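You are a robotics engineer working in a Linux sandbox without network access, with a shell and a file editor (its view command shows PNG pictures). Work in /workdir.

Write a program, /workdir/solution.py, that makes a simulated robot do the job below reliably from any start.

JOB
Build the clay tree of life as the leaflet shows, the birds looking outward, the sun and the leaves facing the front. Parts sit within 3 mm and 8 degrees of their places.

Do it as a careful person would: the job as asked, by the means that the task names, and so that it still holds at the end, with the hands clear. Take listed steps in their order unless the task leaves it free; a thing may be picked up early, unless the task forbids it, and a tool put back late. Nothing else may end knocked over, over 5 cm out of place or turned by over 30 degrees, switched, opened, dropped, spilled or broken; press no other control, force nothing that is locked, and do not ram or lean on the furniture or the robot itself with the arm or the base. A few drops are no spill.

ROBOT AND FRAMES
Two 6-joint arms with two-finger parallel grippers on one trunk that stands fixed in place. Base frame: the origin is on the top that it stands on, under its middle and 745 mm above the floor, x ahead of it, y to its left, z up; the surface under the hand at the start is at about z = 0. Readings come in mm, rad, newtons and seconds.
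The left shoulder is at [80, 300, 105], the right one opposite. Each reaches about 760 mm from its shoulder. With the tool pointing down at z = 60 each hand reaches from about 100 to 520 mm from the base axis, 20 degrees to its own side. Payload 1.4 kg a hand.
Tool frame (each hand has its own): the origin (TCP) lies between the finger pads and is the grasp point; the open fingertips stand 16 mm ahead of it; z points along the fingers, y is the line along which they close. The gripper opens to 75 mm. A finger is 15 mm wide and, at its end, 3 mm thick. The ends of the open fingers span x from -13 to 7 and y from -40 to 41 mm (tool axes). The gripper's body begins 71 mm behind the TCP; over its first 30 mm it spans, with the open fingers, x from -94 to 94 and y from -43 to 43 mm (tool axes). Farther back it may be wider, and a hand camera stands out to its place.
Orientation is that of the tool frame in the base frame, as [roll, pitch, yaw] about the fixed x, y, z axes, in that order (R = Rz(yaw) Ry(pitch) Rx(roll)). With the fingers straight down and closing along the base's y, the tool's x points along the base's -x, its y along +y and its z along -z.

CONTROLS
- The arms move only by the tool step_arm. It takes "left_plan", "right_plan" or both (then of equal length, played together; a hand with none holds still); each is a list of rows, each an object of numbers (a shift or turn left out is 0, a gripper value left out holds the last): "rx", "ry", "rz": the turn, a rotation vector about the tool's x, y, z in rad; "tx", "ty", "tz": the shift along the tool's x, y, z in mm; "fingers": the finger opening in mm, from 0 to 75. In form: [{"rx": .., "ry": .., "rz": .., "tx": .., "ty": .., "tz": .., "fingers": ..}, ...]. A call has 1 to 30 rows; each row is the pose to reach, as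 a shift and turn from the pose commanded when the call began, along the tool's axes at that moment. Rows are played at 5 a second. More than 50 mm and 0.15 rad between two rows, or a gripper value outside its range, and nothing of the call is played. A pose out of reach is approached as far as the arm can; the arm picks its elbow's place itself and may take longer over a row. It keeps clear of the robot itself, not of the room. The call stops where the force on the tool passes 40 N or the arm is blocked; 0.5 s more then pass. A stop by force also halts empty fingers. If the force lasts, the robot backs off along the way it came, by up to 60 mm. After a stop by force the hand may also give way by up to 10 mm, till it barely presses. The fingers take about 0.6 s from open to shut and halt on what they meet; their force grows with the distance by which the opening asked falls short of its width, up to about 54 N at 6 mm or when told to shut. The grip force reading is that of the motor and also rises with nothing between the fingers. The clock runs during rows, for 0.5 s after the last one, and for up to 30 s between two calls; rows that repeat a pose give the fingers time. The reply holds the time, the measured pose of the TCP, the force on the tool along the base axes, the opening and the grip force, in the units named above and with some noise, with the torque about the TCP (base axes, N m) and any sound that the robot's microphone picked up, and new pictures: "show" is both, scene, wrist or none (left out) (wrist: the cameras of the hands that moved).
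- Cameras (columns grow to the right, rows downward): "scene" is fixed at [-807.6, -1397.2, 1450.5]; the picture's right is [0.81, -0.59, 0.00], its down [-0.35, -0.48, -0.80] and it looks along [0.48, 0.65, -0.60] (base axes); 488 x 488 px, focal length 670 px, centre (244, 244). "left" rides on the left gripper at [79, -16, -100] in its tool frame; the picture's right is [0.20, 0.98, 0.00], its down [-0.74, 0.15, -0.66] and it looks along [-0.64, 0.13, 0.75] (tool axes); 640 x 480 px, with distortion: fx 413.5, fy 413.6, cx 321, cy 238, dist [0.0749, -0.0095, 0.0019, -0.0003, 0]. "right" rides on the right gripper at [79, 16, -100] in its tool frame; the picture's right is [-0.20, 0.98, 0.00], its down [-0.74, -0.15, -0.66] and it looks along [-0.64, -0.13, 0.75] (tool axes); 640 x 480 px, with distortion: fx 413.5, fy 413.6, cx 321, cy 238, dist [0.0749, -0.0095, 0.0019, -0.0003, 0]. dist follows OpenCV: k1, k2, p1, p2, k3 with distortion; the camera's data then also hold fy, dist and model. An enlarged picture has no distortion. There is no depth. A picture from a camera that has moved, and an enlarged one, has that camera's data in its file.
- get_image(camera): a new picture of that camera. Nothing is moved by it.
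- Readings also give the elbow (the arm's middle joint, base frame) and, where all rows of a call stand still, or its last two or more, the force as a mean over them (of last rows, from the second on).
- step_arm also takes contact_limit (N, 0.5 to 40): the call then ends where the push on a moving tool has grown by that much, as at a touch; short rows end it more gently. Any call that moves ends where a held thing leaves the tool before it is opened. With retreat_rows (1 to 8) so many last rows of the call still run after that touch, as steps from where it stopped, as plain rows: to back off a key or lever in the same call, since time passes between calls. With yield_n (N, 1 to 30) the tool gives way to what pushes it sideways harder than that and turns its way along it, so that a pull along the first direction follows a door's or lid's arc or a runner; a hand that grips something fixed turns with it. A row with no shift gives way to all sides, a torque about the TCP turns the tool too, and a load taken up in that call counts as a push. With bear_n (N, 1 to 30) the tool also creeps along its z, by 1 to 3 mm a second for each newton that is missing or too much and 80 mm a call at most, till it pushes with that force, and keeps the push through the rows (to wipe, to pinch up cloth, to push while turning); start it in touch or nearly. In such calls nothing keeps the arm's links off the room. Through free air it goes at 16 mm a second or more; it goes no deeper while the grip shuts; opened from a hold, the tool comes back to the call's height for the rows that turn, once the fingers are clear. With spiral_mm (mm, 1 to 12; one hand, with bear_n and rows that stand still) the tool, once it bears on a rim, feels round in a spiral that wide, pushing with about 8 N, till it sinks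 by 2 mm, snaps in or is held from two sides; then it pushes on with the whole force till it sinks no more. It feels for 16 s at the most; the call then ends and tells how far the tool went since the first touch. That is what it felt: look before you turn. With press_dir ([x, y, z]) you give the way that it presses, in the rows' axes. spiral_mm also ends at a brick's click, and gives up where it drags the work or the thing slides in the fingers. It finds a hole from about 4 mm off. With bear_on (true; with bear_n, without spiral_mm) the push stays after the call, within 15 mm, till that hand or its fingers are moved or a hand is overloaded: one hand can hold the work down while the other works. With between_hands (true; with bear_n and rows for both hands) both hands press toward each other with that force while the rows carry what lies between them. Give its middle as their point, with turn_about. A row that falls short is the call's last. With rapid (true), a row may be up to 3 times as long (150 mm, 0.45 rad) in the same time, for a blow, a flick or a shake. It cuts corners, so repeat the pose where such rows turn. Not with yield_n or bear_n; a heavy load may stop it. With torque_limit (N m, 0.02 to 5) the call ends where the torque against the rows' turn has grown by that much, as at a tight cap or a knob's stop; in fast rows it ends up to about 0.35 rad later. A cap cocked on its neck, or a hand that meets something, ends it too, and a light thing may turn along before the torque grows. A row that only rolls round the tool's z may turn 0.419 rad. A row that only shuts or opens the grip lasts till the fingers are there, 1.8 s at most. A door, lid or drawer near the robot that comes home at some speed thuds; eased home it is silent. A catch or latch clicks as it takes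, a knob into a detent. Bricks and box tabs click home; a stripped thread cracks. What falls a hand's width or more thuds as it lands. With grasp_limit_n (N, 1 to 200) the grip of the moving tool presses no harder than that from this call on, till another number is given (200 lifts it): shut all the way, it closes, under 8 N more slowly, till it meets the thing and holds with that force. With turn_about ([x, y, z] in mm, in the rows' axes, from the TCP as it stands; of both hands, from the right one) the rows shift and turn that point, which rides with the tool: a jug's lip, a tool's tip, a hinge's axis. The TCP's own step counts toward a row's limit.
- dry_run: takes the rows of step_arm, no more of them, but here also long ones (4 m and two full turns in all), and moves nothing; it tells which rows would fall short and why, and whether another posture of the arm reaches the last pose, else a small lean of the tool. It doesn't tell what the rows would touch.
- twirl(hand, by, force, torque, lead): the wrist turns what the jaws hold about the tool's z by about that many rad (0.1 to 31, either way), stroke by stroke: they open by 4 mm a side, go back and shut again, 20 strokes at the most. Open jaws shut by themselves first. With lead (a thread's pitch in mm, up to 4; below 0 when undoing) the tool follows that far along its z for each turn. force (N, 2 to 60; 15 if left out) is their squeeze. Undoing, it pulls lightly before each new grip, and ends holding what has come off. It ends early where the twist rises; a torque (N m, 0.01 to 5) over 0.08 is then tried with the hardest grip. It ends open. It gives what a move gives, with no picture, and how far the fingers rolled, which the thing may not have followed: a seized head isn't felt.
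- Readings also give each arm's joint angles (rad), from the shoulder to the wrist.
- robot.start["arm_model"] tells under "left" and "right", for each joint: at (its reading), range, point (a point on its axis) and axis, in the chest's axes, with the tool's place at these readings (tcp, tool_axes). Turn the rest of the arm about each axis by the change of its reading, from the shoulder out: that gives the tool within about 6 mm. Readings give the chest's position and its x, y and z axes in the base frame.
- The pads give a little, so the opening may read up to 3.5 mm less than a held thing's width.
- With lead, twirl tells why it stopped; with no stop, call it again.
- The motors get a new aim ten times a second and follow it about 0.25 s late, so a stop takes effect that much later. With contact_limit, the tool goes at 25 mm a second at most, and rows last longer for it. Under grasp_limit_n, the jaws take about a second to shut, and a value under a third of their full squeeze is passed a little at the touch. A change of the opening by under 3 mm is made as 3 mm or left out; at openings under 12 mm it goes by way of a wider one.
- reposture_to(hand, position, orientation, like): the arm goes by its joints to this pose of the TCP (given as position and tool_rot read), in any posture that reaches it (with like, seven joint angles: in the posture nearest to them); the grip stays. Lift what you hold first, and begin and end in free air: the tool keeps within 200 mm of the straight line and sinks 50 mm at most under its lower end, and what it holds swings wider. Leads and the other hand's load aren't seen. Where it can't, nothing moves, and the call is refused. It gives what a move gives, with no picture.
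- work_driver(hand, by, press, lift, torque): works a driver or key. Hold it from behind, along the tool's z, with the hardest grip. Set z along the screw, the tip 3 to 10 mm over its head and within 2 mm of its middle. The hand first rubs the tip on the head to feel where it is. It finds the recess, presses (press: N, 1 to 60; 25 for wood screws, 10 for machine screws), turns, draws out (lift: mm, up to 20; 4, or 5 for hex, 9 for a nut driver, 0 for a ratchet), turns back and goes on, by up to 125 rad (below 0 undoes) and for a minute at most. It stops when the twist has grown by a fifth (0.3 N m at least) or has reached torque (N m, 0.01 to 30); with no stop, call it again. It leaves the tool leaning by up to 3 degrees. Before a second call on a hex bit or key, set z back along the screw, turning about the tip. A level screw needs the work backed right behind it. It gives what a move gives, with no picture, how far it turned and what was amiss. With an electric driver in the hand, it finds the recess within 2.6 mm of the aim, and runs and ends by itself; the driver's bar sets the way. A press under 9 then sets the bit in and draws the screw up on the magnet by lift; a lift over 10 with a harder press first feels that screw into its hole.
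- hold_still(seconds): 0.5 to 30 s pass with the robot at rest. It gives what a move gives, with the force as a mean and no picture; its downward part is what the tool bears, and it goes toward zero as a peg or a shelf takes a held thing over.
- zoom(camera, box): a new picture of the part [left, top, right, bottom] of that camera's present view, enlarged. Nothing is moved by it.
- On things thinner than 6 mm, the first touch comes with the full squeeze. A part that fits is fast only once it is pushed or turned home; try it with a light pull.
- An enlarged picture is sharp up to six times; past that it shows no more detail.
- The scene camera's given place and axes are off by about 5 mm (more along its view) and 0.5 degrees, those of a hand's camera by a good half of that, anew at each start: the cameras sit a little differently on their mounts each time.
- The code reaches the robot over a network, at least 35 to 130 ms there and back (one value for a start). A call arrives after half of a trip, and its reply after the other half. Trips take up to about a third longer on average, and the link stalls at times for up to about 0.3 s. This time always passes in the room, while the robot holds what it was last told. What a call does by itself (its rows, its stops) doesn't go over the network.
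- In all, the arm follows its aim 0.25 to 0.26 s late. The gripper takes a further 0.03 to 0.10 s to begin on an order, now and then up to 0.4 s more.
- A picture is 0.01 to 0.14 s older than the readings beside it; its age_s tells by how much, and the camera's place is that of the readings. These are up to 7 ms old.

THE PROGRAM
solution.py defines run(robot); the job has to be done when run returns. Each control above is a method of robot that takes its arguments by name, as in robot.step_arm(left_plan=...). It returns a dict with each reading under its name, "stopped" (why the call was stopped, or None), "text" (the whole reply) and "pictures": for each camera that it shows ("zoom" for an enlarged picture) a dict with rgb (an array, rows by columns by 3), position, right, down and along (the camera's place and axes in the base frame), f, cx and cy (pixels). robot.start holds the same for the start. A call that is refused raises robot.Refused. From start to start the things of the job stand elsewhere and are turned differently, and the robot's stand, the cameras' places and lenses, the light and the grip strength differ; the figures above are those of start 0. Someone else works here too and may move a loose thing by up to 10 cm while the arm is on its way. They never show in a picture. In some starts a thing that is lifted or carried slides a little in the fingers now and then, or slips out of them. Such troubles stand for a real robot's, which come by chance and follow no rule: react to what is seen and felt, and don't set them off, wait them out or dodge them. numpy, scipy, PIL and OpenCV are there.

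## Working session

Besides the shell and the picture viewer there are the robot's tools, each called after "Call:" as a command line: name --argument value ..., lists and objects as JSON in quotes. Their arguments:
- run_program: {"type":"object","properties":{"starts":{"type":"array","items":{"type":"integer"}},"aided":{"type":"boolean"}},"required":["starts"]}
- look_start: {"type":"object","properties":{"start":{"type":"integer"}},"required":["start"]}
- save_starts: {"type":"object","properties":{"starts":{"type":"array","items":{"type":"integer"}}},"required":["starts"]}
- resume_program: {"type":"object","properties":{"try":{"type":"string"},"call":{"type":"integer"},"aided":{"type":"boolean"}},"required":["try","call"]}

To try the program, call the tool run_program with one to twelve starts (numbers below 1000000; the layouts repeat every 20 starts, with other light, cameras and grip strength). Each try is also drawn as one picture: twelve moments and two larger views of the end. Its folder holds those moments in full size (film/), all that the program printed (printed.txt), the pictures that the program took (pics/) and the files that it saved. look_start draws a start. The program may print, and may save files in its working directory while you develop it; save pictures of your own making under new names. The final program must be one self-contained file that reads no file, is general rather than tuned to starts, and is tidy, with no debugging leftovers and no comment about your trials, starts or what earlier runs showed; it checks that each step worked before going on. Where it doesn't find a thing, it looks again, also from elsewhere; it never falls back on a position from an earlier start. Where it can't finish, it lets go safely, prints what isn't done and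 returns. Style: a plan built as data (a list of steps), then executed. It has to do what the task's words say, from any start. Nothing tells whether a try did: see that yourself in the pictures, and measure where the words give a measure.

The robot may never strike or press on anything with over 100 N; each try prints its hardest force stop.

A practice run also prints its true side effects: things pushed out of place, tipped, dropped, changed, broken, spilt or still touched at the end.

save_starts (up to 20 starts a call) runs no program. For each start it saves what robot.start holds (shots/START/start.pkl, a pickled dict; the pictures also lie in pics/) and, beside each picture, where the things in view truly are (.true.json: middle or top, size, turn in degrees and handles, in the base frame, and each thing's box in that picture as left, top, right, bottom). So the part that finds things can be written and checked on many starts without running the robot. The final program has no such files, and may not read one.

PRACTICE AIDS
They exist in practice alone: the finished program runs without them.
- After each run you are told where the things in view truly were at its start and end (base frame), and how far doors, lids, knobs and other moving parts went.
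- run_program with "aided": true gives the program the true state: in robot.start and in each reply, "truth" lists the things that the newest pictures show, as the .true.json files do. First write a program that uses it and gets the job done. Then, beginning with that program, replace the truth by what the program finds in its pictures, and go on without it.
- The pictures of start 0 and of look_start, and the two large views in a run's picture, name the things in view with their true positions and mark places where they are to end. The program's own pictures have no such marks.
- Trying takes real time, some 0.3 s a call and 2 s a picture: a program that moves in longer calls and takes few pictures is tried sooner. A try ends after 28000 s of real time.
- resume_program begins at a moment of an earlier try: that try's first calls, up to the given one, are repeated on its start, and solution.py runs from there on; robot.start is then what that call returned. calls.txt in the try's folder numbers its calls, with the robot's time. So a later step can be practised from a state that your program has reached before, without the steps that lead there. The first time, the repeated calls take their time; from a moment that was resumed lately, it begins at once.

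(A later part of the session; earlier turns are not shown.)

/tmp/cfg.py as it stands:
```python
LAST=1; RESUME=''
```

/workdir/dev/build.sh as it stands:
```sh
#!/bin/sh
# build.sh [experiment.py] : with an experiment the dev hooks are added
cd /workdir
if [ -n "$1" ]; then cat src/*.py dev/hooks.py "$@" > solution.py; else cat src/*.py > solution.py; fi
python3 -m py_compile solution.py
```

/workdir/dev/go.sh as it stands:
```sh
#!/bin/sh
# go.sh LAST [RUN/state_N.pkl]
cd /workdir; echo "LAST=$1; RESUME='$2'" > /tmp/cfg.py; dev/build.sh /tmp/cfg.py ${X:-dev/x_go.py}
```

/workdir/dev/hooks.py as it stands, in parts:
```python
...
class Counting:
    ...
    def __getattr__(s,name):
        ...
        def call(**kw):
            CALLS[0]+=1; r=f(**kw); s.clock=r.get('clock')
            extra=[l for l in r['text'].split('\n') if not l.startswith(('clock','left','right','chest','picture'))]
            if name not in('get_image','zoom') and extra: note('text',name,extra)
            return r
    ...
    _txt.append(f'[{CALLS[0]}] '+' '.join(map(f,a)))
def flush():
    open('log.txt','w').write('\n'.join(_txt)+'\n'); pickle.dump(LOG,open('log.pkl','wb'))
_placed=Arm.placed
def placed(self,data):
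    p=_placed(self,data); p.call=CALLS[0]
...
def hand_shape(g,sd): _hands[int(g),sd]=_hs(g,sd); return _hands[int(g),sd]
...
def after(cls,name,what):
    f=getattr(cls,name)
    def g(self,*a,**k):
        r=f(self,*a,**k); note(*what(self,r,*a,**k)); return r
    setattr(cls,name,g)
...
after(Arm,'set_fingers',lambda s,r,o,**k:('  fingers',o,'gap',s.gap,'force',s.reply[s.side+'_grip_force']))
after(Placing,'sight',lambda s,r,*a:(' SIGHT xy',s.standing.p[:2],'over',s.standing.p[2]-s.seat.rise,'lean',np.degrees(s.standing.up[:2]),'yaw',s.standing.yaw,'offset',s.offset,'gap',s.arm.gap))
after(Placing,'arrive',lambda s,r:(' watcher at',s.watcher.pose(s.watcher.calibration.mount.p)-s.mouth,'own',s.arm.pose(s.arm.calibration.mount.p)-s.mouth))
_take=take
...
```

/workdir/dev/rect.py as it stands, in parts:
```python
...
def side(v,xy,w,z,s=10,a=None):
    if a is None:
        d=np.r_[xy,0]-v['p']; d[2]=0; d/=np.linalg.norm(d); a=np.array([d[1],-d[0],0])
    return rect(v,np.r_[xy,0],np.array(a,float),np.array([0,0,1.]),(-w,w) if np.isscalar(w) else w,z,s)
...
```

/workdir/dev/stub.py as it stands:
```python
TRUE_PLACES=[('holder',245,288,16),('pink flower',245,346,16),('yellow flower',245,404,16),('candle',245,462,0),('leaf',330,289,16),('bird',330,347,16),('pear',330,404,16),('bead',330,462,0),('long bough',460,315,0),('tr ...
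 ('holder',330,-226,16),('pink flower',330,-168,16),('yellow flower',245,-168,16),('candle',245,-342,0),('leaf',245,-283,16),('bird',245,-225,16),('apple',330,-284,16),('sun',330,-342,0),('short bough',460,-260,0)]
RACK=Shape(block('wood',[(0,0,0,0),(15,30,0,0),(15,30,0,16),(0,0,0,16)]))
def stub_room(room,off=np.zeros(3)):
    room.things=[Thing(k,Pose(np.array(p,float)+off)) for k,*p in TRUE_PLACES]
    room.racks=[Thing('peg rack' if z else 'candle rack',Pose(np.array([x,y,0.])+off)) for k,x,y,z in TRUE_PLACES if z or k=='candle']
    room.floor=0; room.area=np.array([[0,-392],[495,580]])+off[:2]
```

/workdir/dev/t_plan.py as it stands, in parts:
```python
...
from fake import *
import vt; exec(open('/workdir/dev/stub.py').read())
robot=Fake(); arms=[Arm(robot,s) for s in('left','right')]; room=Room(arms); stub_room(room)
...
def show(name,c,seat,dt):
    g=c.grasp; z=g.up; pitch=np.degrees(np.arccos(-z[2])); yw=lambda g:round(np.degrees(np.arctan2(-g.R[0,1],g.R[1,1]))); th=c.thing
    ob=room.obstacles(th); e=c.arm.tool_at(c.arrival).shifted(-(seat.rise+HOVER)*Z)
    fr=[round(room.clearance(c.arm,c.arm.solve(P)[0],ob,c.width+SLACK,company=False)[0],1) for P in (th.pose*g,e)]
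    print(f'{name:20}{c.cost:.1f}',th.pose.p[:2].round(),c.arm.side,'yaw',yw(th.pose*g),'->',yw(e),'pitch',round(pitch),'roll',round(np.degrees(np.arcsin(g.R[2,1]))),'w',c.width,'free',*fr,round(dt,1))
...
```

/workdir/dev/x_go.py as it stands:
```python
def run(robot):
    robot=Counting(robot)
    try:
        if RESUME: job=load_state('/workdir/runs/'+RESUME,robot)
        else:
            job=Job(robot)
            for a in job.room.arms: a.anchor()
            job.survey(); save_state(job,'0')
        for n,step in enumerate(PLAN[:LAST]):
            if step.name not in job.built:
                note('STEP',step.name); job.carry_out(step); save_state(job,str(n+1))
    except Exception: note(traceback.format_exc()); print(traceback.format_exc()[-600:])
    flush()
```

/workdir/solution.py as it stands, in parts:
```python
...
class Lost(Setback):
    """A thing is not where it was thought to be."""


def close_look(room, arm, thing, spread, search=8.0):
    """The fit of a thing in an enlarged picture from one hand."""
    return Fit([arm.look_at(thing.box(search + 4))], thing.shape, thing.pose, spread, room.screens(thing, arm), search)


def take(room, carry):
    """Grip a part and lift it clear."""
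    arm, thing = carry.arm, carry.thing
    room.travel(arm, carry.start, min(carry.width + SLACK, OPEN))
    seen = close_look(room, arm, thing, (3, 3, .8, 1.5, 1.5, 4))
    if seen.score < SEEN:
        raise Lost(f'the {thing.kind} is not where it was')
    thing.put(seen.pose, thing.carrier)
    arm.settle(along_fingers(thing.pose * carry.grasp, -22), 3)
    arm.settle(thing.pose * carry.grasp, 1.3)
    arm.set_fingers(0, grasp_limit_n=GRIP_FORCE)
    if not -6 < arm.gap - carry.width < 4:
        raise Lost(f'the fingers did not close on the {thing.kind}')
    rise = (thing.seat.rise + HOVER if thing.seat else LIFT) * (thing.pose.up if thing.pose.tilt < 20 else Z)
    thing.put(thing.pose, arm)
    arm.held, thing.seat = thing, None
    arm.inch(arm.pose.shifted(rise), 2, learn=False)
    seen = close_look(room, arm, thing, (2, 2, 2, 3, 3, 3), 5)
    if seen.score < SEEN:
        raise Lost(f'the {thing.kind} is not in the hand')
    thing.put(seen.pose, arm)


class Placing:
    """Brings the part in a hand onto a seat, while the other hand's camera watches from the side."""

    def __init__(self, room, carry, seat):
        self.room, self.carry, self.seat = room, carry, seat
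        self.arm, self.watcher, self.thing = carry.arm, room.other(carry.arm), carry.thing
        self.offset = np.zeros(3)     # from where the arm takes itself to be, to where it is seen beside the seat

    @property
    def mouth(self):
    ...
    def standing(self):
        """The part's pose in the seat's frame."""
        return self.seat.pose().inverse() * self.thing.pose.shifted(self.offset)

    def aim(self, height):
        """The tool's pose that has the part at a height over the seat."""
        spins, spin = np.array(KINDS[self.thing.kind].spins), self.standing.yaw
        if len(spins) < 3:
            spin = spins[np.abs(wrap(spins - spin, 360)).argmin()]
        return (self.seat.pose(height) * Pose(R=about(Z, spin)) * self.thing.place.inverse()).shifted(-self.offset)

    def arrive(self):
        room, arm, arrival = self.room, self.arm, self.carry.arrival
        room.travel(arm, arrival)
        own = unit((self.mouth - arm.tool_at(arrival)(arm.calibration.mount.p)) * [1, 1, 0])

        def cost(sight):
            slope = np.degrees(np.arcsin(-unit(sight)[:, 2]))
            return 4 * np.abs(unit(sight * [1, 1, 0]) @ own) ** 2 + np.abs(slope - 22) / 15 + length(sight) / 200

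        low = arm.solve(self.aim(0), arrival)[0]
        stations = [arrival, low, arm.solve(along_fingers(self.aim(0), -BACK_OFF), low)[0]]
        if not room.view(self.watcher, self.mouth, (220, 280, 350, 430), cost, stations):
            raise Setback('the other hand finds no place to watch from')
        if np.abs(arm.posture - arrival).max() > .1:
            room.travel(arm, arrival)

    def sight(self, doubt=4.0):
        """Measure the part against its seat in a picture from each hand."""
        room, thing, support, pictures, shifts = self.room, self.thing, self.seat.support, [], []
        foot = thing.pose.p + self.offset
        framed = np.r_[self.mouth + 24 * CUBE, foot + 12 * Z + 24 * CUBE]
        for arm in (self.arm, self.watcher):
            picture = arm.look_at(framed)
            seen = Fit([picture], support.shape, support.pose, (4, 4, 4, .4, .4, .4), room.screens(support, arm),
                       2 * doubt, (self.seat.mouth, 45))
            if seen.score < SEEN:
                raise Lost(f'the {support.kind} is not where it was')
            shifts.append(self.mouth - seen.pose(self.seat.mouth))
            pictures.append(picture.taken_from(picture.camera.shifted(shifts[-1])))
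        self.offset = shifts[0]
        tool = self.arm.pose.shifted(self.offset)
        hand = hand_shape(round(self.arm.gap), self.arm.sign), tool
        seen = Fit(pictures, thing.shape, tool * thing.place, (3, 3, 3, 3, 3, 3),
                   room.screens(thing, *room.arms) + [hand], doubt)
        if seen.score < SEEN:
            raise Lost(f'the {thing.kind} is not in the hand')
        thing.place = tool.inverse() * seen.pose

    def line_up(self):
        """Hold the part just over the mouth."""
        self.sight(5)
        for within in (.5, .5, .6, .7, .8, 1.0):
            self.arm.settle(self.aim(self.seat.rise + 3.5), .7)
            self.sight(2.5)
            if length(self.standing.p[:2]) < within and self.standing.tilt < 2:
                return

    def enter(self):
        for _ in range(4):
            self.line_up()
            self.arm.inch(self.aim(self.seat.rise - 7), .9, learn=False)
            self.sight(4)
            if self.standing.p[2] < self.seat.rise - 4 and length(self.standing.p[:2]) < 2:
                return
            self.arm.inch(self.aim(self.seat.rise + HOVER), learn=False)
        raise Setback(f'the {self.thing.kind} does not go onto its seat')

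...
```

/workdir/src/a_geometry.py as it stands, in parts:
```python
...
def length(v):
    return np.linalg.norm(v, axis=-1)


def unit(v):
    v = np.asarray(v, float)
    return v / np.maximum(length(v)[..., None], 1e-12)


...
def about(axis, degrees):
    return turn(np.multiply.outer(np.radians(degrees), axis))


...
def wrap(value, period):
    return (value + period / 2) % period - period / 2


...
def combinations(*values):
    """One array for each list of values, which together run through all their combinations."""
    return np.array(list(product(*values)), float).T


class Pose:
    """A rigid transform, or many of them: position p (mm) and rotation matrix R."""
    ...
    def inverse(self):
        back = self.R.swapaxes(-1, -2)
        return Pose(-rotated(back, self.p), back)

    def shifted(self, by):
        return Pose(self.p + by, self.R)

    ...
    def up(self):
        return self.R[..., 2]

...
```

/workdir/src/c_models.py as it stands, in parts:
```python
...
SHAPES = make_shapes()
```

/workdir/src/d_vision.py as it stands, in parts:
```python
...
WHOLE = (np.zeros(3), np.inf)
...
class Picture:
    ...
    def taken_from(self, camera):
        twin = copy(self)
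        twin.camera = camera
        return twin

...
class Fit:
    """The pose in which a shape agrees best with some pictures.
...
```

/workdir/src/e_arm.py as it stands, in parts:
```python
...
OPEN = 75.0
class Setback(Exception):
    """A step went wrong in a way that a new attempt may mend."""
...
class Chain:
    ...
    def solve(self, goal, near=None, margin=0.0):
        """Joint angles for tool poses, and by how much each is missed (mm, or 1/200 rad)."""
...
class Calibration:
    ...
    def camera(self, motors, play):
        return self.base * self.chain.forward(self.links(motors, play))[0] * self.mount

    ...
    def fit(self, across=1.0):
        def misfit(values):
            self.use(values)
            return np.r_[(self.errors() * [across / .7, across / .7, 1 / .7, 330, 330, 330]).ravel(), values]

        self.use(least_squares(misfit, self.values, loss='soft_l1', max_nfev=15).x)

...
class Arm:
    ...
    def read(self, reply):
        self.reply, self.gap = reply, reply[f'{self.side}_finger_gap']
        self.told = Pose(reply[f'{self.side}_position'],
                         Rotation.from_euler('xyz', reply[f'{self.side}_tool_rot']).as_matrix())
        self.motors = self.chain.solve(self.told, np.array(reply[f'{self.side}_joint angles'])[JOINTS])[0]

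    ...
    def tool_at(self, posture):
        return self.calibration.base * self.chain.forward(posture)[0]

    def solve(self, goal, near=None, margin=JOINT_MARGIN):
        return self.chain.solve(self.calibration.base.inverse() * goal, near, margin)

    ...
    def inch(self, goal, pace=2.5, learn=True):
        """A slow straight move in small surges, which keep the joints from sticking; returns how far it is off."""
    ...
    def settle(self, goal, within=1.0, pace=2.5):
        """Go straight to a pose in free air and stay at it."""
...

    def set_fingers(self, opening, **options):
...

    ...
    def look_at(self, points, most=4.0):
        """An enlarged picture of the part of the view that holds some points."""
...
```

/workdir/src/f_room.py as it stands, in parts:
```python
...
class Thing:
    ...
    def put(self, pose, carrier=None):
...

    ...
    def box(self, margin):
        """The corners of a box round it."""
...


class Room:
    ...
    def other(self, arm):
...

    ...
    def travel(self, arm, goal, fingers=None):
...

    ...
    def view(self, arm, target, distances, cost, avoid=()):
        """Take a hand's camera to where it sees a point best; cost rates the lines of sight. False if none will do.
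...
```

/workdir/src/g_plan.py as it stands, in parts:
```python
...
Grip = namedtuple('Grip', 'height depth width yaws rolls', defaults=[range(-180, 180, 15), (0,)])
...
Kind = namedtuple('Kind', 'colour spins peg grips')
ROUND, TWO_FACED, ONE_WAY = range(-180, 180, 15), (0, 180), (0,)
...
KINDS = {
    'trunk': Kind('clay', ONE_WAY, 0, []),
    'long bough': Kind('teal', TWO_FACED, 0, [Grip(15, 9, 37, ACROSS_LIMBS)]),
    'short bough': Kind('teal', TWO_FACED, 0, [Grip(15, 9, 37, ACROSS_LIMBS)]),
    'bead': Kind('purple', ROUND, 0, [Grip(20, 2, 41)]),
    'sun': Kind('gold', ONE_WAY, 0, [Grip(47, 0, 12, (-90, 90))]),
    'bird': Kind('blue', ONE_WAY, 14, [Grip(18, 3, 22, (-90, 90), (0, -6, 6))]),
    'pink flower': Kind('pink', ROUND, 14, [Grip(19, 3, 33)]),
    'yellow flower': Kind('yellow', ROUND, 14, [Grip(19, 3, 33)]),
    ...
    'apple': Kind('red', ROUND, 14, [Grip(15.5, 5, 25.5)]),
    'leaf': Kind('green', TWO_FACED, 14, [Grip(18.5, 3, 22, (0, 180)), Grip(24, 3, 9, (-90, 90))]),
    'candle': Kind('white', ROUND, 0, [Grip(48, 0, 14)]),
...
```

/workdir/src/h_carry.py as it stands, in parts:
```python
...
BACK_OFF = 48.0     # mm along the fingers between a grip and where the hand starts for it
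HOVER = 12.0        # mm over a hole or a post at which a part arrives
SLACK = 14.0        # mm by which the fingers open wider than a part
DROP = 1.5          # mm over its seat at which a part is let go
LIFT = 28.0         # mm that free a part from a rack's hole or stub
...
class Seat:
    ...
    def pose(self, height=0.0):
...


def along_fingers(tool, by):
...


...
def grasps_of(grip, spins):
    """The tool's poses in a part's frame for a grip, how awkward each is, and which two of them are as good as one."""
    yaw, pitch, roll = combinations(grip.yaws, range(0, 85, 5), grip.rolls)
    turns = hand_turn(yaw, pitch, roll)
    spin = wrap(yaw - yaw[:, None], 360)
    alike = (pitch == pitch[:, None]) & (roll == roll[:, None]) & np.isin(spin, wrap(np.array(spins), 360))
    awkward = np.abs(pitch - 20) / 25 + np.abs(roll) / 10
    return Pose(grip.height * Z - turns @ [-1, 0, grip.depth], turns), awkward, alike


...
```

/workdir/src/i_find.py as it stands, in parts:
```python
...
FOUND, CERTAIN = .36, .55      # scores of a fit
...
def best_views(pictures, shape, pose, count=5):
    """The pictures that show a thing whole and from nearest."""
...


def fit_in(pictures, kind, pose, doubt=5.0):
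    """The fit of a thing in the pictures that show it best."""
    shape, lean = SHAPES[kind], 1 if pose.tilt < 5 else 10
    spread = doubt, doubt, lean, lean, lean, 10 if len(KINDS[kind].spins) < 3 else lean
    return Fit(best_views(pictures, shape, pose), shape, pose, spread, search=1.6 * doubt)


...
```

View /workdir/start0/pics/000_scene.png

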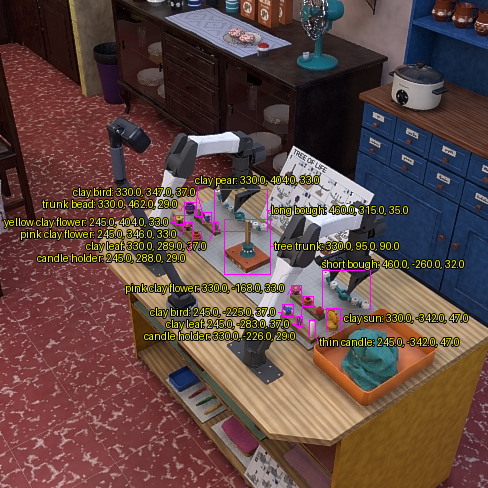

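```bash
cd /workdir; cat > src/j_work.py <<'EOF'
# --------------------------------------------------------------------------- taking and seating a part

GRIP_FORCE = 20.0     # N
SEEN = .25            # the least score of a fit in a close look
CUBE = combinations(*[(-1, 1)] * 3).T


class Lost(Setback):
    """A thing is not where it was thought to be."""


def best_fit(pictures, shape, guesses, spread, others, searches, focus=WHOLE):
    """The best fit from some guesses, searching ever wider until one is certain."""
    fits = []
    for search, guess in product(searches, guesses):
        fits.append(Fit(pictures, shape, guess, spread, others, search, focus))
        if fits[-1].score > CERTAIN + .1:
            break
    return max(fits, key=lambda fit: fit.score)


def close_look(room, arm, thing, spread, guesses, search):
    """The fit of a thing in an enlarged picture from one hand."""
    picture = arm.look_at(thing.box(search + 4))
    return best_fit([picture], thing.shape, guesses, spread, room.screens(thing, arm), (search / 2, search))


def take(room, carry):
    """Grip a part and lift it clear."""
    arm, thing = carry.arm, carry.thing
    room.travel(arm, carry.start, min(carry.width + SLACK, OPEN))
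    grip = thing.pose * carry.grasp
    seen = close_look(room, arm, thing, (3, 3, .8, 1.5, 1.5, 4), petal_turns(thing.kind, thing.pose), 9)
    if seen.score < SEEN:
        raise Lost(f'the {thing.kind} is not where it was')
    middle = np.array([0, 0, carry.grasp.p[2]])
    grip = seen.pose * carry.grasp if KINDS[thing.kind].spins != ROUND else grip.shifted(seen.pose(middle) - thing.pose(middle))
    thing.put(seen.pose, thing.carrier)
    arm.settle(along_fingers(grip, -22), 3)
    arm.settle(grip, 1.3)
    arm.set_fingers(0, grasp_limit_n=GRIP_FORCE)
    if not -6 < arm.gap - carry.width < 4:
        raise Lost(f'the fingers did not close on the {thing.kind}')
    rise = (thing.seat.rise + HOVER if thing.seat else LIFT) * (thing.pose.up if thing.pose.tilt < 20 else Z)
    thing.put(thing.pose, arm)
    arm.held, thing.seat = thing, None
    arm.inch(arm.pose.shifted(rise), 2, learn=False)
    seen = close_look(room, arm, thing, (2, 2, 2, 3, 3, 3), [thing.pose], 6)
    if seen.score < SEEN:
        raise Lost(f'the {thing.kind} is not in the hand')
    thing.put(seen.pose, arm)


class Placing:
    """Brings the part in a hand onto a seat, while the other hand's camera watches from the side."""

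    def __init__(self, room, carry, seat):
        self.room, self.carry, self.seat = room, carry, seat
        self.arm, self.watcher, self.thing = carry.arm, room.other(carry.arm), carry.thing
        # For each arm: from where it takes itself to be, to where it is seen to be beside the seat.
        self.offsets = {self.arm: np.zeros(3), self.watcher: np.zeros(3)}

    @property
    def mouth(self):
        return self.seat.support.pose(self.seat.mouth)

    @property
    def tool(self):
        return self.arm.pose.shifted(self.offsets[self.arm])

    @property
    def standing(self):
        """The part's pose in the seat's frame."""
        return self.seat.pose().inverse() * self.tool * self.thing.place

    def aim(self, height):
        """The tool's pose that has the part at a height over the seat."""
        spins, spin = np.array(KINDS[self.thing.kind].spins), self.standing.yaw
        if len(spins) < 3:
            spin = spins[np.abs(wrap(spins - spin, 360)).argmin()]
        tool = self.seat.pose(height) * Pose(R=about(Z, spin)) * self.thing.place.inverse()
        return tool.shifted(-self.offsets[self.arm])

    def arrive(self):
        room, arm, arrival = self.room, self.arm, self.carry.arrival
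        room.travel(arm, arrival)
        own = unit((self.mouth - arm.tool_at(arrival)(arm.calibration.mount.p)) * [1, 1, 0])

        def cost(sight):
            slope = np.degrees(np.arcsin(-unit(sight)[:, 2]))
            return 4 * np.abs(unit(sight * [1, 1, 0]) @ own) ** 2 + np.abs(slope - 22) / 15 + length(sight) / 200

        low = arm.solve(self.aim(0), arrival)[0]
        stations = [arrival, low, arm.solve(along_fingers(self.aim(0), -BACK_OFF), low)[0]]
        if not room.view(self.watcher, self.mouth, (220, 280, 350, 430), cost, stations):
            raise Setback('the other hand finds no place to watch from')
        if np.abs(arm.posture - arrival).max() > .1:
            room.travel(arm, arrival)

    def pictures(self, height, searches):
        """A picture from each hand, its camera so placed that it sees the seat where that is thought to be."""
        support, pictures = self.seat.support, []
        focus = self.seat.mouth, 6 if support in self.room.racks else 45
        framed = np.r_[self.mouth + 24 * CUBE, self.seat.pose(height + 15).p + 24 * CUBE]
        for arm, offset in self.offsets.items():
            picture = arm.look_at(framed - offset)
            seen = best_fit([picture.taken_from(picture.camera.shifted(offset))], support.shape, [support.pose],
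                            (3, 3, 1.5, .4, .4, .4), self.room.screens(support, arm), searches, focus)
            if seen.score > SEEN:
                offset += self.mouth - seen.pose(self.seat.mouth)
                ray = self.mouth - picture.camera.p       # how far the seat is along it, a picture hardly tells
                offset -= ray * (offset @ (ray * [1, 1, 6])) / (ray @ (ray * [1, 1, 6]))
            elif searches[0]:
                raise Lost(f'the {support.kind} is not where it was')
            pictures.append(picture.taken_from(picture.camera.shifted(offset)))
        return pictures

    def find_part(self, pictures, guess, searches):
        hand = hand_shape(round(self.arm.gap), self.arm.sign), self.tool
        screens = self.room.screens(self.thing, *self.room.arms) + [hand]
        seen = best_fit(pictures, self.thing.shape, [guess], (3, 3, 3, 3, 3, 3), screens, searches)
        if seen.score < SEEN:
            raise Lost(f'the {self.thing.kind} is not to be seen at its seat')
        return seen.pose

    def sight(self, *searches):
        """Measure the part in the hand against its seat."""
        pictures = self.pictures(self.standing.p[2], searches)
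        self.thing.place = self.tool.inverse() * self.find_part(pictures, self.tool * self.thing.place, searches)

    def line_up(self):
        """Hold the part just over the mouth."""
        self.sight(5, 11)
        for within in (.7, .8, 1.0, 1.2):
            self.arm.settle(self.aim(self.seat.rise + 3), .7)
            self.sight(0, 4)
            if length(self.standing.p[:2]) < within and self.standing.tilt < 1.5:
                return

    def enter(self):
        for _ in range(4):
            self.line_up()
            self.arm.inch(self.aim(self.seat.rise - 7), .9, learn=False)
            self.sight(0, 4)
            if self.standing.p[2] < self.seat.rise - 4 and length(self.standing.p[:2]) < 2:
                return
            self.arm.inch(self.aim(self.seat.rise + HOVER), learn=False)
        raise Setback(f'the {self.thing.kind} does not go onto its seat')

    def let_go(self):
        arm, thing, seat = self.arm, self.thing, self.seat
        arm.inch(self.aim(DROP), 2, learn=False)
        spin = self.standing.yaw
        arm.set_fingers(min(self.carry.width + SLACK, OPEN))
        arm.held, thing.seat = None, seat
        thing.put(seat.pose() * Pose(R=about(Z, spin)), seat.support)
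        arm.inch(along_fingers(arm.pose, -BACK_OFF), 3.5, learn=False)

    def check(self):
        """Measure the part where it was left."""
        self.thing.put(self.find_part(self.pictures(0, (0, 4)), self.thing.pose, (0, 4)), self.seat.support)

    def run(self):
        self.arrive()
        if self.seat.rise:
            self.enter()
        self.let_go()
        if self.seat.rise:
            self.check()


EOF
python3 - <<'EOF'
s=open('/workdir/src/i_find.py').read()
s=s.replace('''def fit_in(pictures, kind, pose, doubt=5.0):
    """The fit of a thing in the pictures that show it best."""
    shape, lean = SHAPES[kind], 1 if pose.tilt < 5 else 10
    spread = doubt, doubt, lean, lean, lean, 10 if len(KINDS[kind].spins) < 3 else lean
    return Fit(best_views(pictures, shape, pose), shape, pose, spread, search=1.6 * doubt)
''','''def petal_turns(kind, pose):
    """Poses to begin fitting from: a flower is round enough to build with, but its petals show."""
    return [pose * Pose(R=about(Z, spin)) for spin in ((0, 15, -15) if 'flower' in kind else (0,))]


def fit_in(pictures, kind, pose, doubt=5.0):
    """The fit of a thing in the pictures that show it best."""
    shape, lean = SHAPES[kind], 1 if pose.tilt < 5 else 10
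    return best_fit(best_views(pictures, shape, pose), shape, petal_turns(kind, pose),
                    (doubt, doubt, lean, lean, lean, 10), (), [1.6 * doubt])
''')
open('/workdir/src/i_find.py','w').write(s)
s=open('/workdir/src/g_plan.py').read()
s=s.replace("'leaf': Kind('green', TWO_FACED,","'leaf': Kind('green', ONE_WAY,").replace("Grip(24, 3, 9, (-90, 90))","Grip(23, 3, 8, (-90, 90))")
s=s.replace("[Grip(20, 2, 41)]","[Grip(20, 2, 40)]").replace("[Grip(18, 3, 22, (-90, 90), (0, -6, 6))]","[Grip(17, 3, 21, (-90, 90), (0, -6, 6))]").replace("Grip(19, 3, 33)","Grip(21, 3, 33)")
open('/workdir/src/g_plan.py','w').write(s)
s=open('/workdir/src/h_carry.py').read()
s=s.replace("DROP = 1.5 ","DROP = 1.0 ")
s=s.replace("awkward = np.abs(pitch - 20) / 25 + np.abs(roll) / 10","awkward = np.abs(pitch - 25) / 25 + np.maximum(20 - pitch, 0) / 12 + np.abs(roll) / 10")
open('/workdir/src/h_carry.py','w').write(s)
s=open('/workdir/dev/hooks.py').read()
s=s.replace("'offset',s.offset,","'offsets',*s.offsets.values(),")
s=s.replace("after(Placing,'arrive'","def _rel(s): return s.seat.pose().inverse()*s.thing.pose\nafter(Placing,'check',lambda s,r:(' CHECK',_rel(s).p,'lean',np.degrees(_rel(s).up[:2]),'yaw',_rel(s).yaw))\nafter(Placing,'arrive'")
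s=s.replace("            extra=[","""            for t in r.get('truth') or []:
                key=(t['name'],); now=(tuple(t.get('centre',())),t.get('yaw'),t.get('tilt'))
                if now not in TRUTH.setdefault(key,[])[-2:] and 'centre' in t: TRUTH[key].append(now); _truth.append(f"[{CALLS[0]}] {t['name']} {now}")
            extra=[""").replace("_txt=[]","_txt=[]; TRUTH={}; _truth=[]").replace("def flush():","def flush():\n    open('truth.txt','w').write('\\n'.join(_truth)+'\\n')")
s=s.replace("not l.startswith(('clock','left','right','chest','picture'))","not l.startswith(('clock','left','right','chest','picture','truth'))")
open('/workdir/dev/hooks.py','w').write(s)
s=open('/workdir/dev/stub.py').read().replace("('trunk',330,95,0)","('trunk',332.5,95,0)"); open('/workdir/dev/stub.py','w').write(s)
EOF
cd dev; time python3 t_plan.py
```

```text
pear                5.4 [330. 404.] left yaw 90 -> -45 pitch 35 roll 0 w 24 free 6.6 4.7 2.1
apple               6.5 [ 330. -284.] right yaw -75 -> 45 pitch 35 roll 0 w 25.5 free 5.8 4.5 1.5
long bough          6.0 [460. 315.] left yaw -75 -> -75 pitch 45 roll 0 w 37 free 6.1 3.3 1.1
left leaf           4.5 [330. 289.] left yaw -90 -> -90 pitch 35 roll 0 w 8 free 6.5 10.4 0.6
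 detour             5.8 [ 245. -283.] right yaw -90 -> 90 pitch 5 roll 0 w 8 free 9.6 8.0 2.5
right leaf          6.1 [ 245. -283.] right yaw -90 -> 90 pitch 25 roll 0 w 8 free 9.0 10.1 2.9
left pink flower    1.9 [245. 346.] left yaw -75 -> -75 pitch 25 roll 0 w 33 free 10.9 15.5 4.8
right pink flower   1.7 [ 330. -168.] right yaw 90 -> 90 pitch 25 roll 0 w 33 free 12.0 15.4 3.0
left holder         1.3 [245. 288.] left yaw 60 -> 30 pitch 25 roll 0 w 24.5 free 12.3 14.8 5.9
right holder        2.0 [ 330. -226.] right yaw 75 -> 75 pitch 25 roll 0 w 24.5 free 12.6 15.8 3.7
bead                4.8 [330. 462.] left yaw 105 -> 0 pitch 35 roll 0 w 40 free 5.4 9.0 1.0
short bough         6.7 [ 460. -260.] right yaw -75 -> 105 pitch 40 roll 0 w 37 free 6.1 12.4 0.9
 detour             5.6 [ 330. -342.] right yaw 90 -> 90 pitch 5 roll 0 w 12 free 12.0 29.5 8.9
sun                 2.7 [240. -12.] right yaw 90 -> 90 pitch 40 roll 0 w 12 free 14.9 16.4 9.6
left yellow flower  4.0 [ 245. -168.] left yaw -90 -> -75 pitch 35 roll 0 w 33 free 12.3 15.7 3.1
right yellow flower 5.3 [245. 404.] left yaw 90 -> -75 pitch 30 roll 0 w 33 free 12.1 8.9 1.2
 detour             3.9 [330. 347.] left yaw -90 -> 90 pitch 20 roll 0 w 21 free 5.1 5.6 11.3
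left bird           8.3 [245. 288.] right yaw 86 -> 86 pitch 45 roll -4 w 21 free 4.0 7.6 11.9
right bird          5.0 [ 245. -225.] left yaw -90 -> -90 pitch 35 roll 0 w 21 free 5.2 8.6 1.0
left candle         3.8 [245. 462.] left yaw 0 -> -60 pitch 45 roll 0 w 14 free 16.7 13.3 3.5
right candle        4.1 [ 245. -342.] right yaw -75 -> 90 pitch 40 roll 0 w 14 free 14.7 20.6 1.5
real	1m0.585s
user	0m59.721s
sys	0m0.314s
```

```bash
cd /workdir; dev/go.sh 18
```

```text
(no output)
```

Call:
run_program --starts '[0]' --aided true

```text
start 0: the program ran to its end; ended at 366 s after 131 calls; force stops 0; side effects: tree lower is still touched; picture: runs/013_start0/film.png
truly, at the start (base frame, mm): tree trunk middle [330.0, 95.0, 90.0], turned -90.0 degrees; long bough middle [460.0, 315.0, 35.0], turned -90.0 degrees; trunk bead middle [330.0, 462.0, 29.0], turned -90.0 degrees; short bough middle [460.0, -260.0, 32.0], turned -90.0 degrees; clay sun middle [330.0, -342.0, 47.0], turned -90.0 degrees; clay leaf middle [330.0, 289.0, 37.0], turned -90.0 degrees; pink clay flower middle [245.0, 346.0, 33.0], turned -90.0 degrees; candle holder middle [245.0, 288.0, 29.0], turned -90.0 degrees; yellow clay flower middle [245.0, 404.0, 33.0], turned -90.0 degrees; clay bird middle [330.0, 347.0, 37.0], turned -90.0 degrees; clay leaf middle [245.0, -283.0, 37.0], turned -90.0 degrees; pink clay flower middle [330.0, -168.0, 33.0], turned -90.0 degrees; candle holder middle [330.0, -226.0, 29.0], turned -90.0 degrees; clay bird middle [245.0, -225.0, 37.0], turned -90.0 degrees; thin candle middle [245.0, -342.0, 47.0], turned -90.0 degrees; clay pear middle [330.0, 404.0, 33.0], turned -90.0 degrees
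truly, at the end (base frame, mm): tree trunk middle [329.0, 93.0, 90.0], turned -90.0 degrees; long bough middle [341.0, 106.0, 202.0], turned -89.0 degrees; trunk bead middle [330.0, 462.0, 29.0], turned -90.0 degrees; short bough middle [460.0, -260.0, 32.0], turned -90.0 degrees; clay sun middle [330.0, -342.0, 47.0], turned -90.0 degrees; clay leaf middle [330.0, 289.0, 37.0], turned -90.0 degrees; pink clay flower middle [245.0, 346.0, 33.0], turned -90.0 degrees; candle holder middle [245.0, 288.0, 29.0], turned -90.0 degrees; yellow clay flower middle [245.0, 404.0, 33.0], turned -90.0 degrees; clay bird middle [330.0, 347.0, 37.0], turned -90.0 degrees; thin candle middle [245.0, 462.0, 47.0], turned -90.0 degrees; clay leaf middle [245.0, -283.0, 37.0], turned -90.0 degrees; pink clay flower middle [330.0, -168.0, 33.0], turned -90.0 degrees; candle holder middle [330.0, -226.0, 29.0], turned -90.0 degrees; yellow clay flower middle [245.0, -168.0, 33.0], turned -90.0 degrees; clay bird middle [245.0, -225.0, 37.0], turned -90.0 degrees
1821, in run
    note('STEP',step.name); job.carry_out(step); save_state(job,str(n+1))
                            ~~~~~~~~~~~~~^^^^^^
  File "solution.py", line 1726, in carry_out
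    Placing(room, carry, seat).run()
    ~~~~~~~~~~~~~~~~~~~~~~~~~~~~~~^^
  File "solution.py", line 1669, in run
    self.arrive()
    ~~~~~~~~~~~^^
  File "solution.py", line 1775, in g
    r=f(self,*a,**k); note(*what(self,r,*a,**k)); return r
  File "solution.py", line 1601, in arrive
    raise Setback('the other hand finds no place to watch from')
<run_path>.Setback: the other hand finds no place to watch from
```

```bash
cd /workdir; cut -c1-170 runs/013_start0/log.txt | sed -n '18,140p' | grep -v Trace; grep -v "^\[[0-9]\]\|^\[[1-5][0-9]\]" runs/013_start0/truth.txt | head -30
```

```text
[57]   found candle [246.1 -340.6  -0.5] yaw 0.18 tilt 0.74
[57]   found candle [245.9 460.6  0.9] yaw 0.90 tilt 0.07
[57] area [[228.8 -394.8]
 [494.5 582.6]]
[57] STATE 0 call 57 real 187
[57] STEP pear
[57] TAKE pear [331. 405.2 15.7] left yaw 90 -> -45 pitch 35 cost 5.88
[59]  fit#70 pear 0.70 d [3.5 1.9 1.6] [0.7 -0.6 1.8]
[60]   inch left off [-0.6 -0.1 0.5] deg 0.22 F [-1.1 -0.4 0.3]
[61]   inch left off [-0.9 -0.7 -1.3] deg 0.31 F [1. -0.8 0. ]
[62]   inch left off [-0.9 -0.5 -1.8] deg 0.40 F [1.2 0.9 -0.5]
[63]   inch left off [-1.1 -0.3 -0.8] deg 0.32 F [2. -0.4 0.1]
[64]   inch left off [0. -0.7 -0.3] deg 0.15 F [-0.5 1. -1.5]
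[65]   fingers 0 gap 22.90 force 15.80
[66]   inch left off [0.3 0.7 -1. ] deg 0.03 F [-1.3 0.6 -1.3]
[67]  fit#72 pear 0.68 d [-0.4 -2.4 0.5] [1.2 0.5 0.9]
[69]  watcher at [-142.6 -214.8 112.3] own [-99.3 77.4 85.6]
[70]  fit#74 trunk 0.83 d [0.5 -1.6 0.8] [-0.  0.1 0.1]
[71]  fit#76 trunk 0.71 d [-0.6 -1.9 -1.7] [-0.1 -0.1 -0.2]
[71]  fit#77 pear 0.68/0.65 d [-0.  0.1 -0.2] [1.1 1.1 -4.3]
[71]  SIGHT xy [-2.2 3.9] over 12.07 lean [0.1 -0.1] yaw -136.13 offsets [-0.9 1.9 -0.5] [1.3 2.9 1.2] gap 22.90
[72]   inch left off [0.3 1.9 0.8] deg 0.42 F [0.6 0.3 0. ]
[73]   inch left off [0.2 0.5 -0.3] deg 0.20 F [-0.1 -0.4 -0.7]
[74]  fit#79 trunk 0.77 d [-0.3 0.2 0.1] [0.1 0.1 0.1]
[75]  fit#81 trunk 0.69 d [0.7 0.8 -0.4] [-0.1 -0.1 -0.2]
[75]  fit#82 pear 0.67/0.62 d [-0.2 0.2 0.1] [-0. -0.1 -1.3]
[75]  SIGHT xy [-0.7 0.4] over 3.14 lean [-0.1 -0.2] yaw -137.51 offsets [-0.8 1.8 -0.5] [1.1 3. 1.2] gap 22.90
[76]   inch left off [-0.1 -0. -0.7] deg 0.13 F [-1.7 -1. -1.5]
[77]   inch left off [0.6 -0.6 0.2] deg 0.15 F [-0.5 0.6 -1.2]
[78]   inch left off [-0.2 0.7 -0.4] deg 0.18 F [0.5 0.7 -0.8]
[79]   inch left off [-0.6 0.8 -0.5] deg 0.11 F [-0.3 0.5 -0.6]
[80]  fit#84 trunk 0.76 d [-0.3 0.6 0.1] [0.1 0.2 0.1]
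[81]  fit#86 trunk 0.68 d [0.8 0.9 -0.5] [-0. -0.1 -0.2]
[81]  fit#87 pear 0.66/0.60 d [0. -0. -0.1] [-0.1 -0.1 -0.2]
[81]  fit#88 pear 0.66/0.60 d [0. -0. -0.1] [-0.1 -0.1 -0.2]
[81]  SIGHT xy [-1.4 0.2] over 2.78 lean [-0. -0.] yaw -137.84 offsets [-0.8 1.4 -0.4] [1. 3. 1.2] gap 22.90
[82]   inch left off [0.4 -1.1 0.5] deg 0.23 F [0.2 0.2 0.3]
[83]   inch left off [0.5 -0.9 0.3] deg 0.18 F [1.3 -0.5 -0.6]
[84]   inch left off [-0.1 0. -0.2] deg 0.09 F [-0.6 0.1 -1.5]
[85]  fit#90 trunk 0.78 d [-0.4 -0.4 0.1] [0.1 0.2 0.1]
[86]  fit#92 trunk 0.68 d [0.7 1.1 -0.6] [-0.1 -0.1 -0.2]
[86]  fit#93 pear 0.66/0.62 d [-0.1 0.1 0.1] [-0. 0. 0.]
[86]  fit#94 pear 0.66/0.62 d [-0.1 0.1 0.1] [-0. 0. 0.]
[86]  SIGHT xy [-0.5 0.8] over 3.24 lean [0.1 -0. ] yaw -137.92 offsets [-0.5 1.8 -0.4] [1. 3. 1.2] gap 22.90
[87]   inch left off [0.4 0.6 0.9] deg 0.15 F [1. -0.8 0.3]
[88]  fit#96 trunk 0.71 d [0. 0. 0.4] [0. 0.1 0. ]
[89]  fit#98 trunk 0.64 d [0.7 0.9 -0.5] [-0.1 0. -0.3]
[89]  fit#99 trunk 0.64 d [0.7 0.9 -0.5] [-0.1 0. -0.3]
[89]  fit#100 pear 0.58/0.48 d [0.2 -0.3 -0.1] [-0.1 0.1 0. ]
[89]  fit#101 pear 0.59/0.49 d [0.2 -0.3 -0.1] [-0.1 0.1 0.1]
[89]  SIGHT xy [-0.  0.5] over -6.03 lean [0.1 0.1] yaw -137.87 offsets [-0.9 2.1 -0.6] [0.9 3.1 1.2] gap 22.90
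[90]   inch left off [0.4 0.8 0.6] deg 0.17 F [0.9 -1.1 -0.7]
[91]   fingers 38.00 gap 38.00 force 0.00
[92]   inch left off [0.7 0.3 -1. ] deg 0.23 F [0.  1.2 -1.2]
[93]  fit#103 trunk 0.73 d [-1.1 0.3 -0.2] [0.2 0.2 0. ]
[94]  fit#105 trunk 0.66 d [0.7 1.1 -0.8] [-0.1 0. -0.2]
[94]  fit#106 pear 0.77/0.70 d [0.2 0.4 -1.9] [-0.1 -0.2 -0.9]
[94]  CHECK [0.2 0.4 -1.9] lean [-0.2 0.1] yaw -138.67
[94] STATE 1 call 94 real 381
[94] STEP apple
[94] TAKE apple [330.7 -283.7  15.9] right yaw -72 -> 45 pitch 35 cost 6.83
[96]  fit#108 apple 0.61 d [-1.5 -3.4 0.3] [-0.8 0.8 -1. ]
[96]  fit#109 apple 0.61 d [-1.5 -3.4 0.3] [-0.8 0.9 -1. ]
[97]   inch right off [-0.7 0.7 -1.7] deg 0.44 F [-0.2 -1.1 -1.7]
[98]   inch right off [-0.9 0.1 -1.4] deg 0.20 F [-0.8 0.6 0.5]
[99]   inch right off [-0.2 0.4 -0.4] deg 0.18 F [0.7 0. 0.1]
[100]   fingers 0 gap 27.30 force 16.20
[101]   inch right off [-0.8 -1.1 -0.3] deg 0.22 F [0.8 -0.3 -0.1]
[102]  fit#111 apple 0.46 d [-0.9 -0.1 -0.4] [1.7 -1.  0.7]
[102]  fit#112 apple 0.46 d [-0.9 -0.1 -0.5] [1.7 -1.  0.7]
[104]  watcher at [-81.7 243.8 111.8] own [-100.  -77.4  80.9]
[105]  fit#114 trunk 0.82 d [-1.2 -2.6 -0.4] [0.2 -0.2 -0.2]
[106]  fit#116 trunk 0.28 d [-0.3 0.5 -0.4] [0. 0.1 0.2]
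[106]  fit#117 trunk 0.29 d [-0.3 0.5 -0.4] [0. 0.1 0.2]
[106]  fit#118 apple 0.54/0.62 d [-1.9 -1.4 0.5] [0.6 -0.9 3.5]
[106]  fit#119 apple 0.54/0.62 d [-1.9 -1.4 0.5] [0.6 -1.  2.1]
[106]  SIGHT xy [0.1 -4.7] over 13.40 lean [-0.1 0.1] yaw 122.47 offsets [1. 2.5 0.6] [0.4 -0.8 0.3] gap 25.00
[107]   inch right off [0.5 -2.4 -0.6] deg 0.40 F [0.  0.2 -0.7]
[108]   inch right off [0.7 -0.7 -0.8] deg 0.14 F [0.7 0.7 -1. ]
[109]   inch right off [-0.3 -1.2 -1.5] deg 0.34 F [-0.1 -0.9 -1.6]
[110]   inch right off [-1.3 -0.6 -0.9] deg 0.28 F [0.3 0.5 -0.7]
[111]  fit#121 trunk 0.75 d [0.4 -0.9 0. ] [0. -0.1 -0.3]
[112]  fit#123 trunk 0.30 d [-0.3 -0.2 0.1] [0. 0.2 0.2]
[112]  fit#124 trunk 0.30 d [-0.3 -0.2 0.1] [0. 0.2 0.2]
[112]  fit#125 apple 0.44/0.63 d [-0.  0. -0.3] [-0.6 0.8 0.1]
[112]  fit#126 apple 0.43/0.64 d [-0.  0. -0.3] [-0.6 0.8 -0.2]
[112]  SIGHT xy [-1.9 0.2] over 2.44 lean [0.9 0.7] yaw 122.34 offsets [0.4 3.3 0.7] [0.7 -0.5 0.3] gap 25.00
[113]   inch right off [-0.4 0.1 -0.4] deg 0.20 F [0.5 1. -0.4]
[114]  fit#128 trunk 0.76 d [-0.4 0.2 -0.1] [0.1 -0.1 -0.3]
[115]  fit#130 trunk 0.29 d [-0.1 0.1 -0. ] [0. 0.1 0.2]
[115]  fit#131 trunk 0.30 d [-0.1 0.1 0. ] [0.1 0.1 0.2]
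[115]  fit#132 apple 0.45/0.63 d [-0.2 -0.1 0.1] [0. -0.1 -0.3]
[115]  fit#133 apple 0.45/0.63 d [-0.2 -0.1 0.1] [0. -0.1 -0.3]
[115]  SIGHT xy [-0.2 0.2] over 3.10 lean [0.1 -0.2] yaw 121.96 offsets [0.8 3.1 0.7] [0.7 -0.5 0.3] gap 25.00
[116]   inch right off [0.8 -0.3 1.4] deg 0.13 F [-0.8 -0.9 -0.9]
[117]  fit#135 trunk 0.74 d [0.2 -0.1 0.6] [-0.2 0.1 -0.4]
[118]  fit#137 trunk 0.36 d [-0.  0.3 -0.6] [-0.1 0.1 0.4]
[118]  fit#138 trunk 0.36 d [-0.  0.3 -0.6] [-0.1 0.1 0.4]
[118]  fit#139 apple 0.48/0.58 d [0.7 0.4 0.1] [0.1 -0.1 0.2]
[118]  fit#140 apple 0.48/0.58 d [0.7 0.4 0.1] [0.1 -0.1 0.2]
[118]  SIGHT xy [0.4 -0.1] over -5.37 lean [-0.2 -0.2] yaw 122.12 offsets [-0.  2.7 0.5] [1. -1.4 0.6] gap 25.00
[119]   inch right off [0.3 -0. -0.3] deg 0.14 F [-0.8 -1.3 -0.9]
[120]   fingers 39.50 gap 40.00 force 0.10
[121]   inch right off [1.3 0.7 -0. ] deg 0.33 F [-0.1 0.9 -1.4]
[122]  fit#142 trunk 0.75 d [-0.6 -0.2 -0.4] [0.2 -0.1 -0.2]
[123]  fit#144 trunk 0.40 d [-0.2 0.  0.2] [-0.1 0.1 0.5]
[123]  fit#145 trunk 0.40 d [-0.2 -0.  0.1] [-0.1 0.1 0.5]
[123]  fit#146 apple 0.80/0.47 d [-0. -0. -1.4] [-0.2 0.8 0.9]
[123]  fit#147 apple 0.80/0.47 d [-0. -0. -1.4] [-0.2 0.8 1. ]
[123]  CHECK [-0. -0. -1.4] lean [0.8 0.2] yaw 123.05
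[123] STATE 2 call 123 real 523
[123] STEP long bough
[123] TAKE long bough [460.2 315.5  0. ] left yaw -75 -> -75 pitch 45 cost 6.10
[125]  fit#149 long bough 0.73 d [1.2 -1.8 0.1] [0.5 0.1 -0.3]
[126]   inch left off [-0.4 1.6 -0.1] deg 0.19 F [1.8 1.7 -0.4]
[127]   inch left off [-0.1 0.1 0.5] deg 0.14 F [1. 1. 0.1]
[128]   fingers 0 gap 35.40 force 16.70
[129]   inch left off [-2.  1.1 -7.5] deg 1.11 F [0.7 -0.4 -2.9]
[130]  fit#151 long bough 0.64 d [-0.1 0.7 0.8] [-0.1 -0.1 0.1]
[130]  fit#152 long bough 0.64 d [-0.1 0.7 0.8] [-0.1 -0.1 0.1]
  File "solution.py", line 1821, in run
    note('STEP',step.name); job.carry_out(step); save_state(job,str(n+1))
[128] long bough ((459.0, 315.0, 35.0), -90.0, 0)
[129] long bough ((457.0, 315.0, 56.0), -90.0, 1)
[131] tree trunk ((329.0, 93.0, 90.0), -90.0, 0)
[131] long bough ((341.0, 106.0, 202.0), -89.0, 7)
```

```bash
cd /workdir; awk '{n=substr($1,2)+0; if(n>57||/trunk \(/)print}' runs/013_start0/truth.txt | head -40; sed -n '123,132p' runs/013_start0/calls.txt; ls runs/013_start0/film
```

```text
[1] tree trunk ((330.0, 95.0, 90.0), -90.0, 0)
[128] long bough ((459.0, 315.0, 35.0), -90.0, 0)
[129] long bough ((457.0, 315.0, 56.0), -90.0, 1)
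[131] tree trunk ((329.0, 93.0, 90.0), -90.0, 0)
[131] long bough ((341.0, 106.0, 202.0), -89.0, 7)
123 335.9 s zoom
124 342.0 s step_arm
125 342.1 s zoom
126 348.0 s step_arm
127 352.7 s step_arm
128 354.9 s step_arm
129 360.5 s step_arm
130 360.6 s zoom
131 366.3 s step_arm
00_0s.png
01_23s.png
02_49s.png
03_69s.png
04_91s.png
05_112s.png
06_128s.png
07_181s.png
08_218s.png
09_262s.png
10_316s.png
11_366s.png
```

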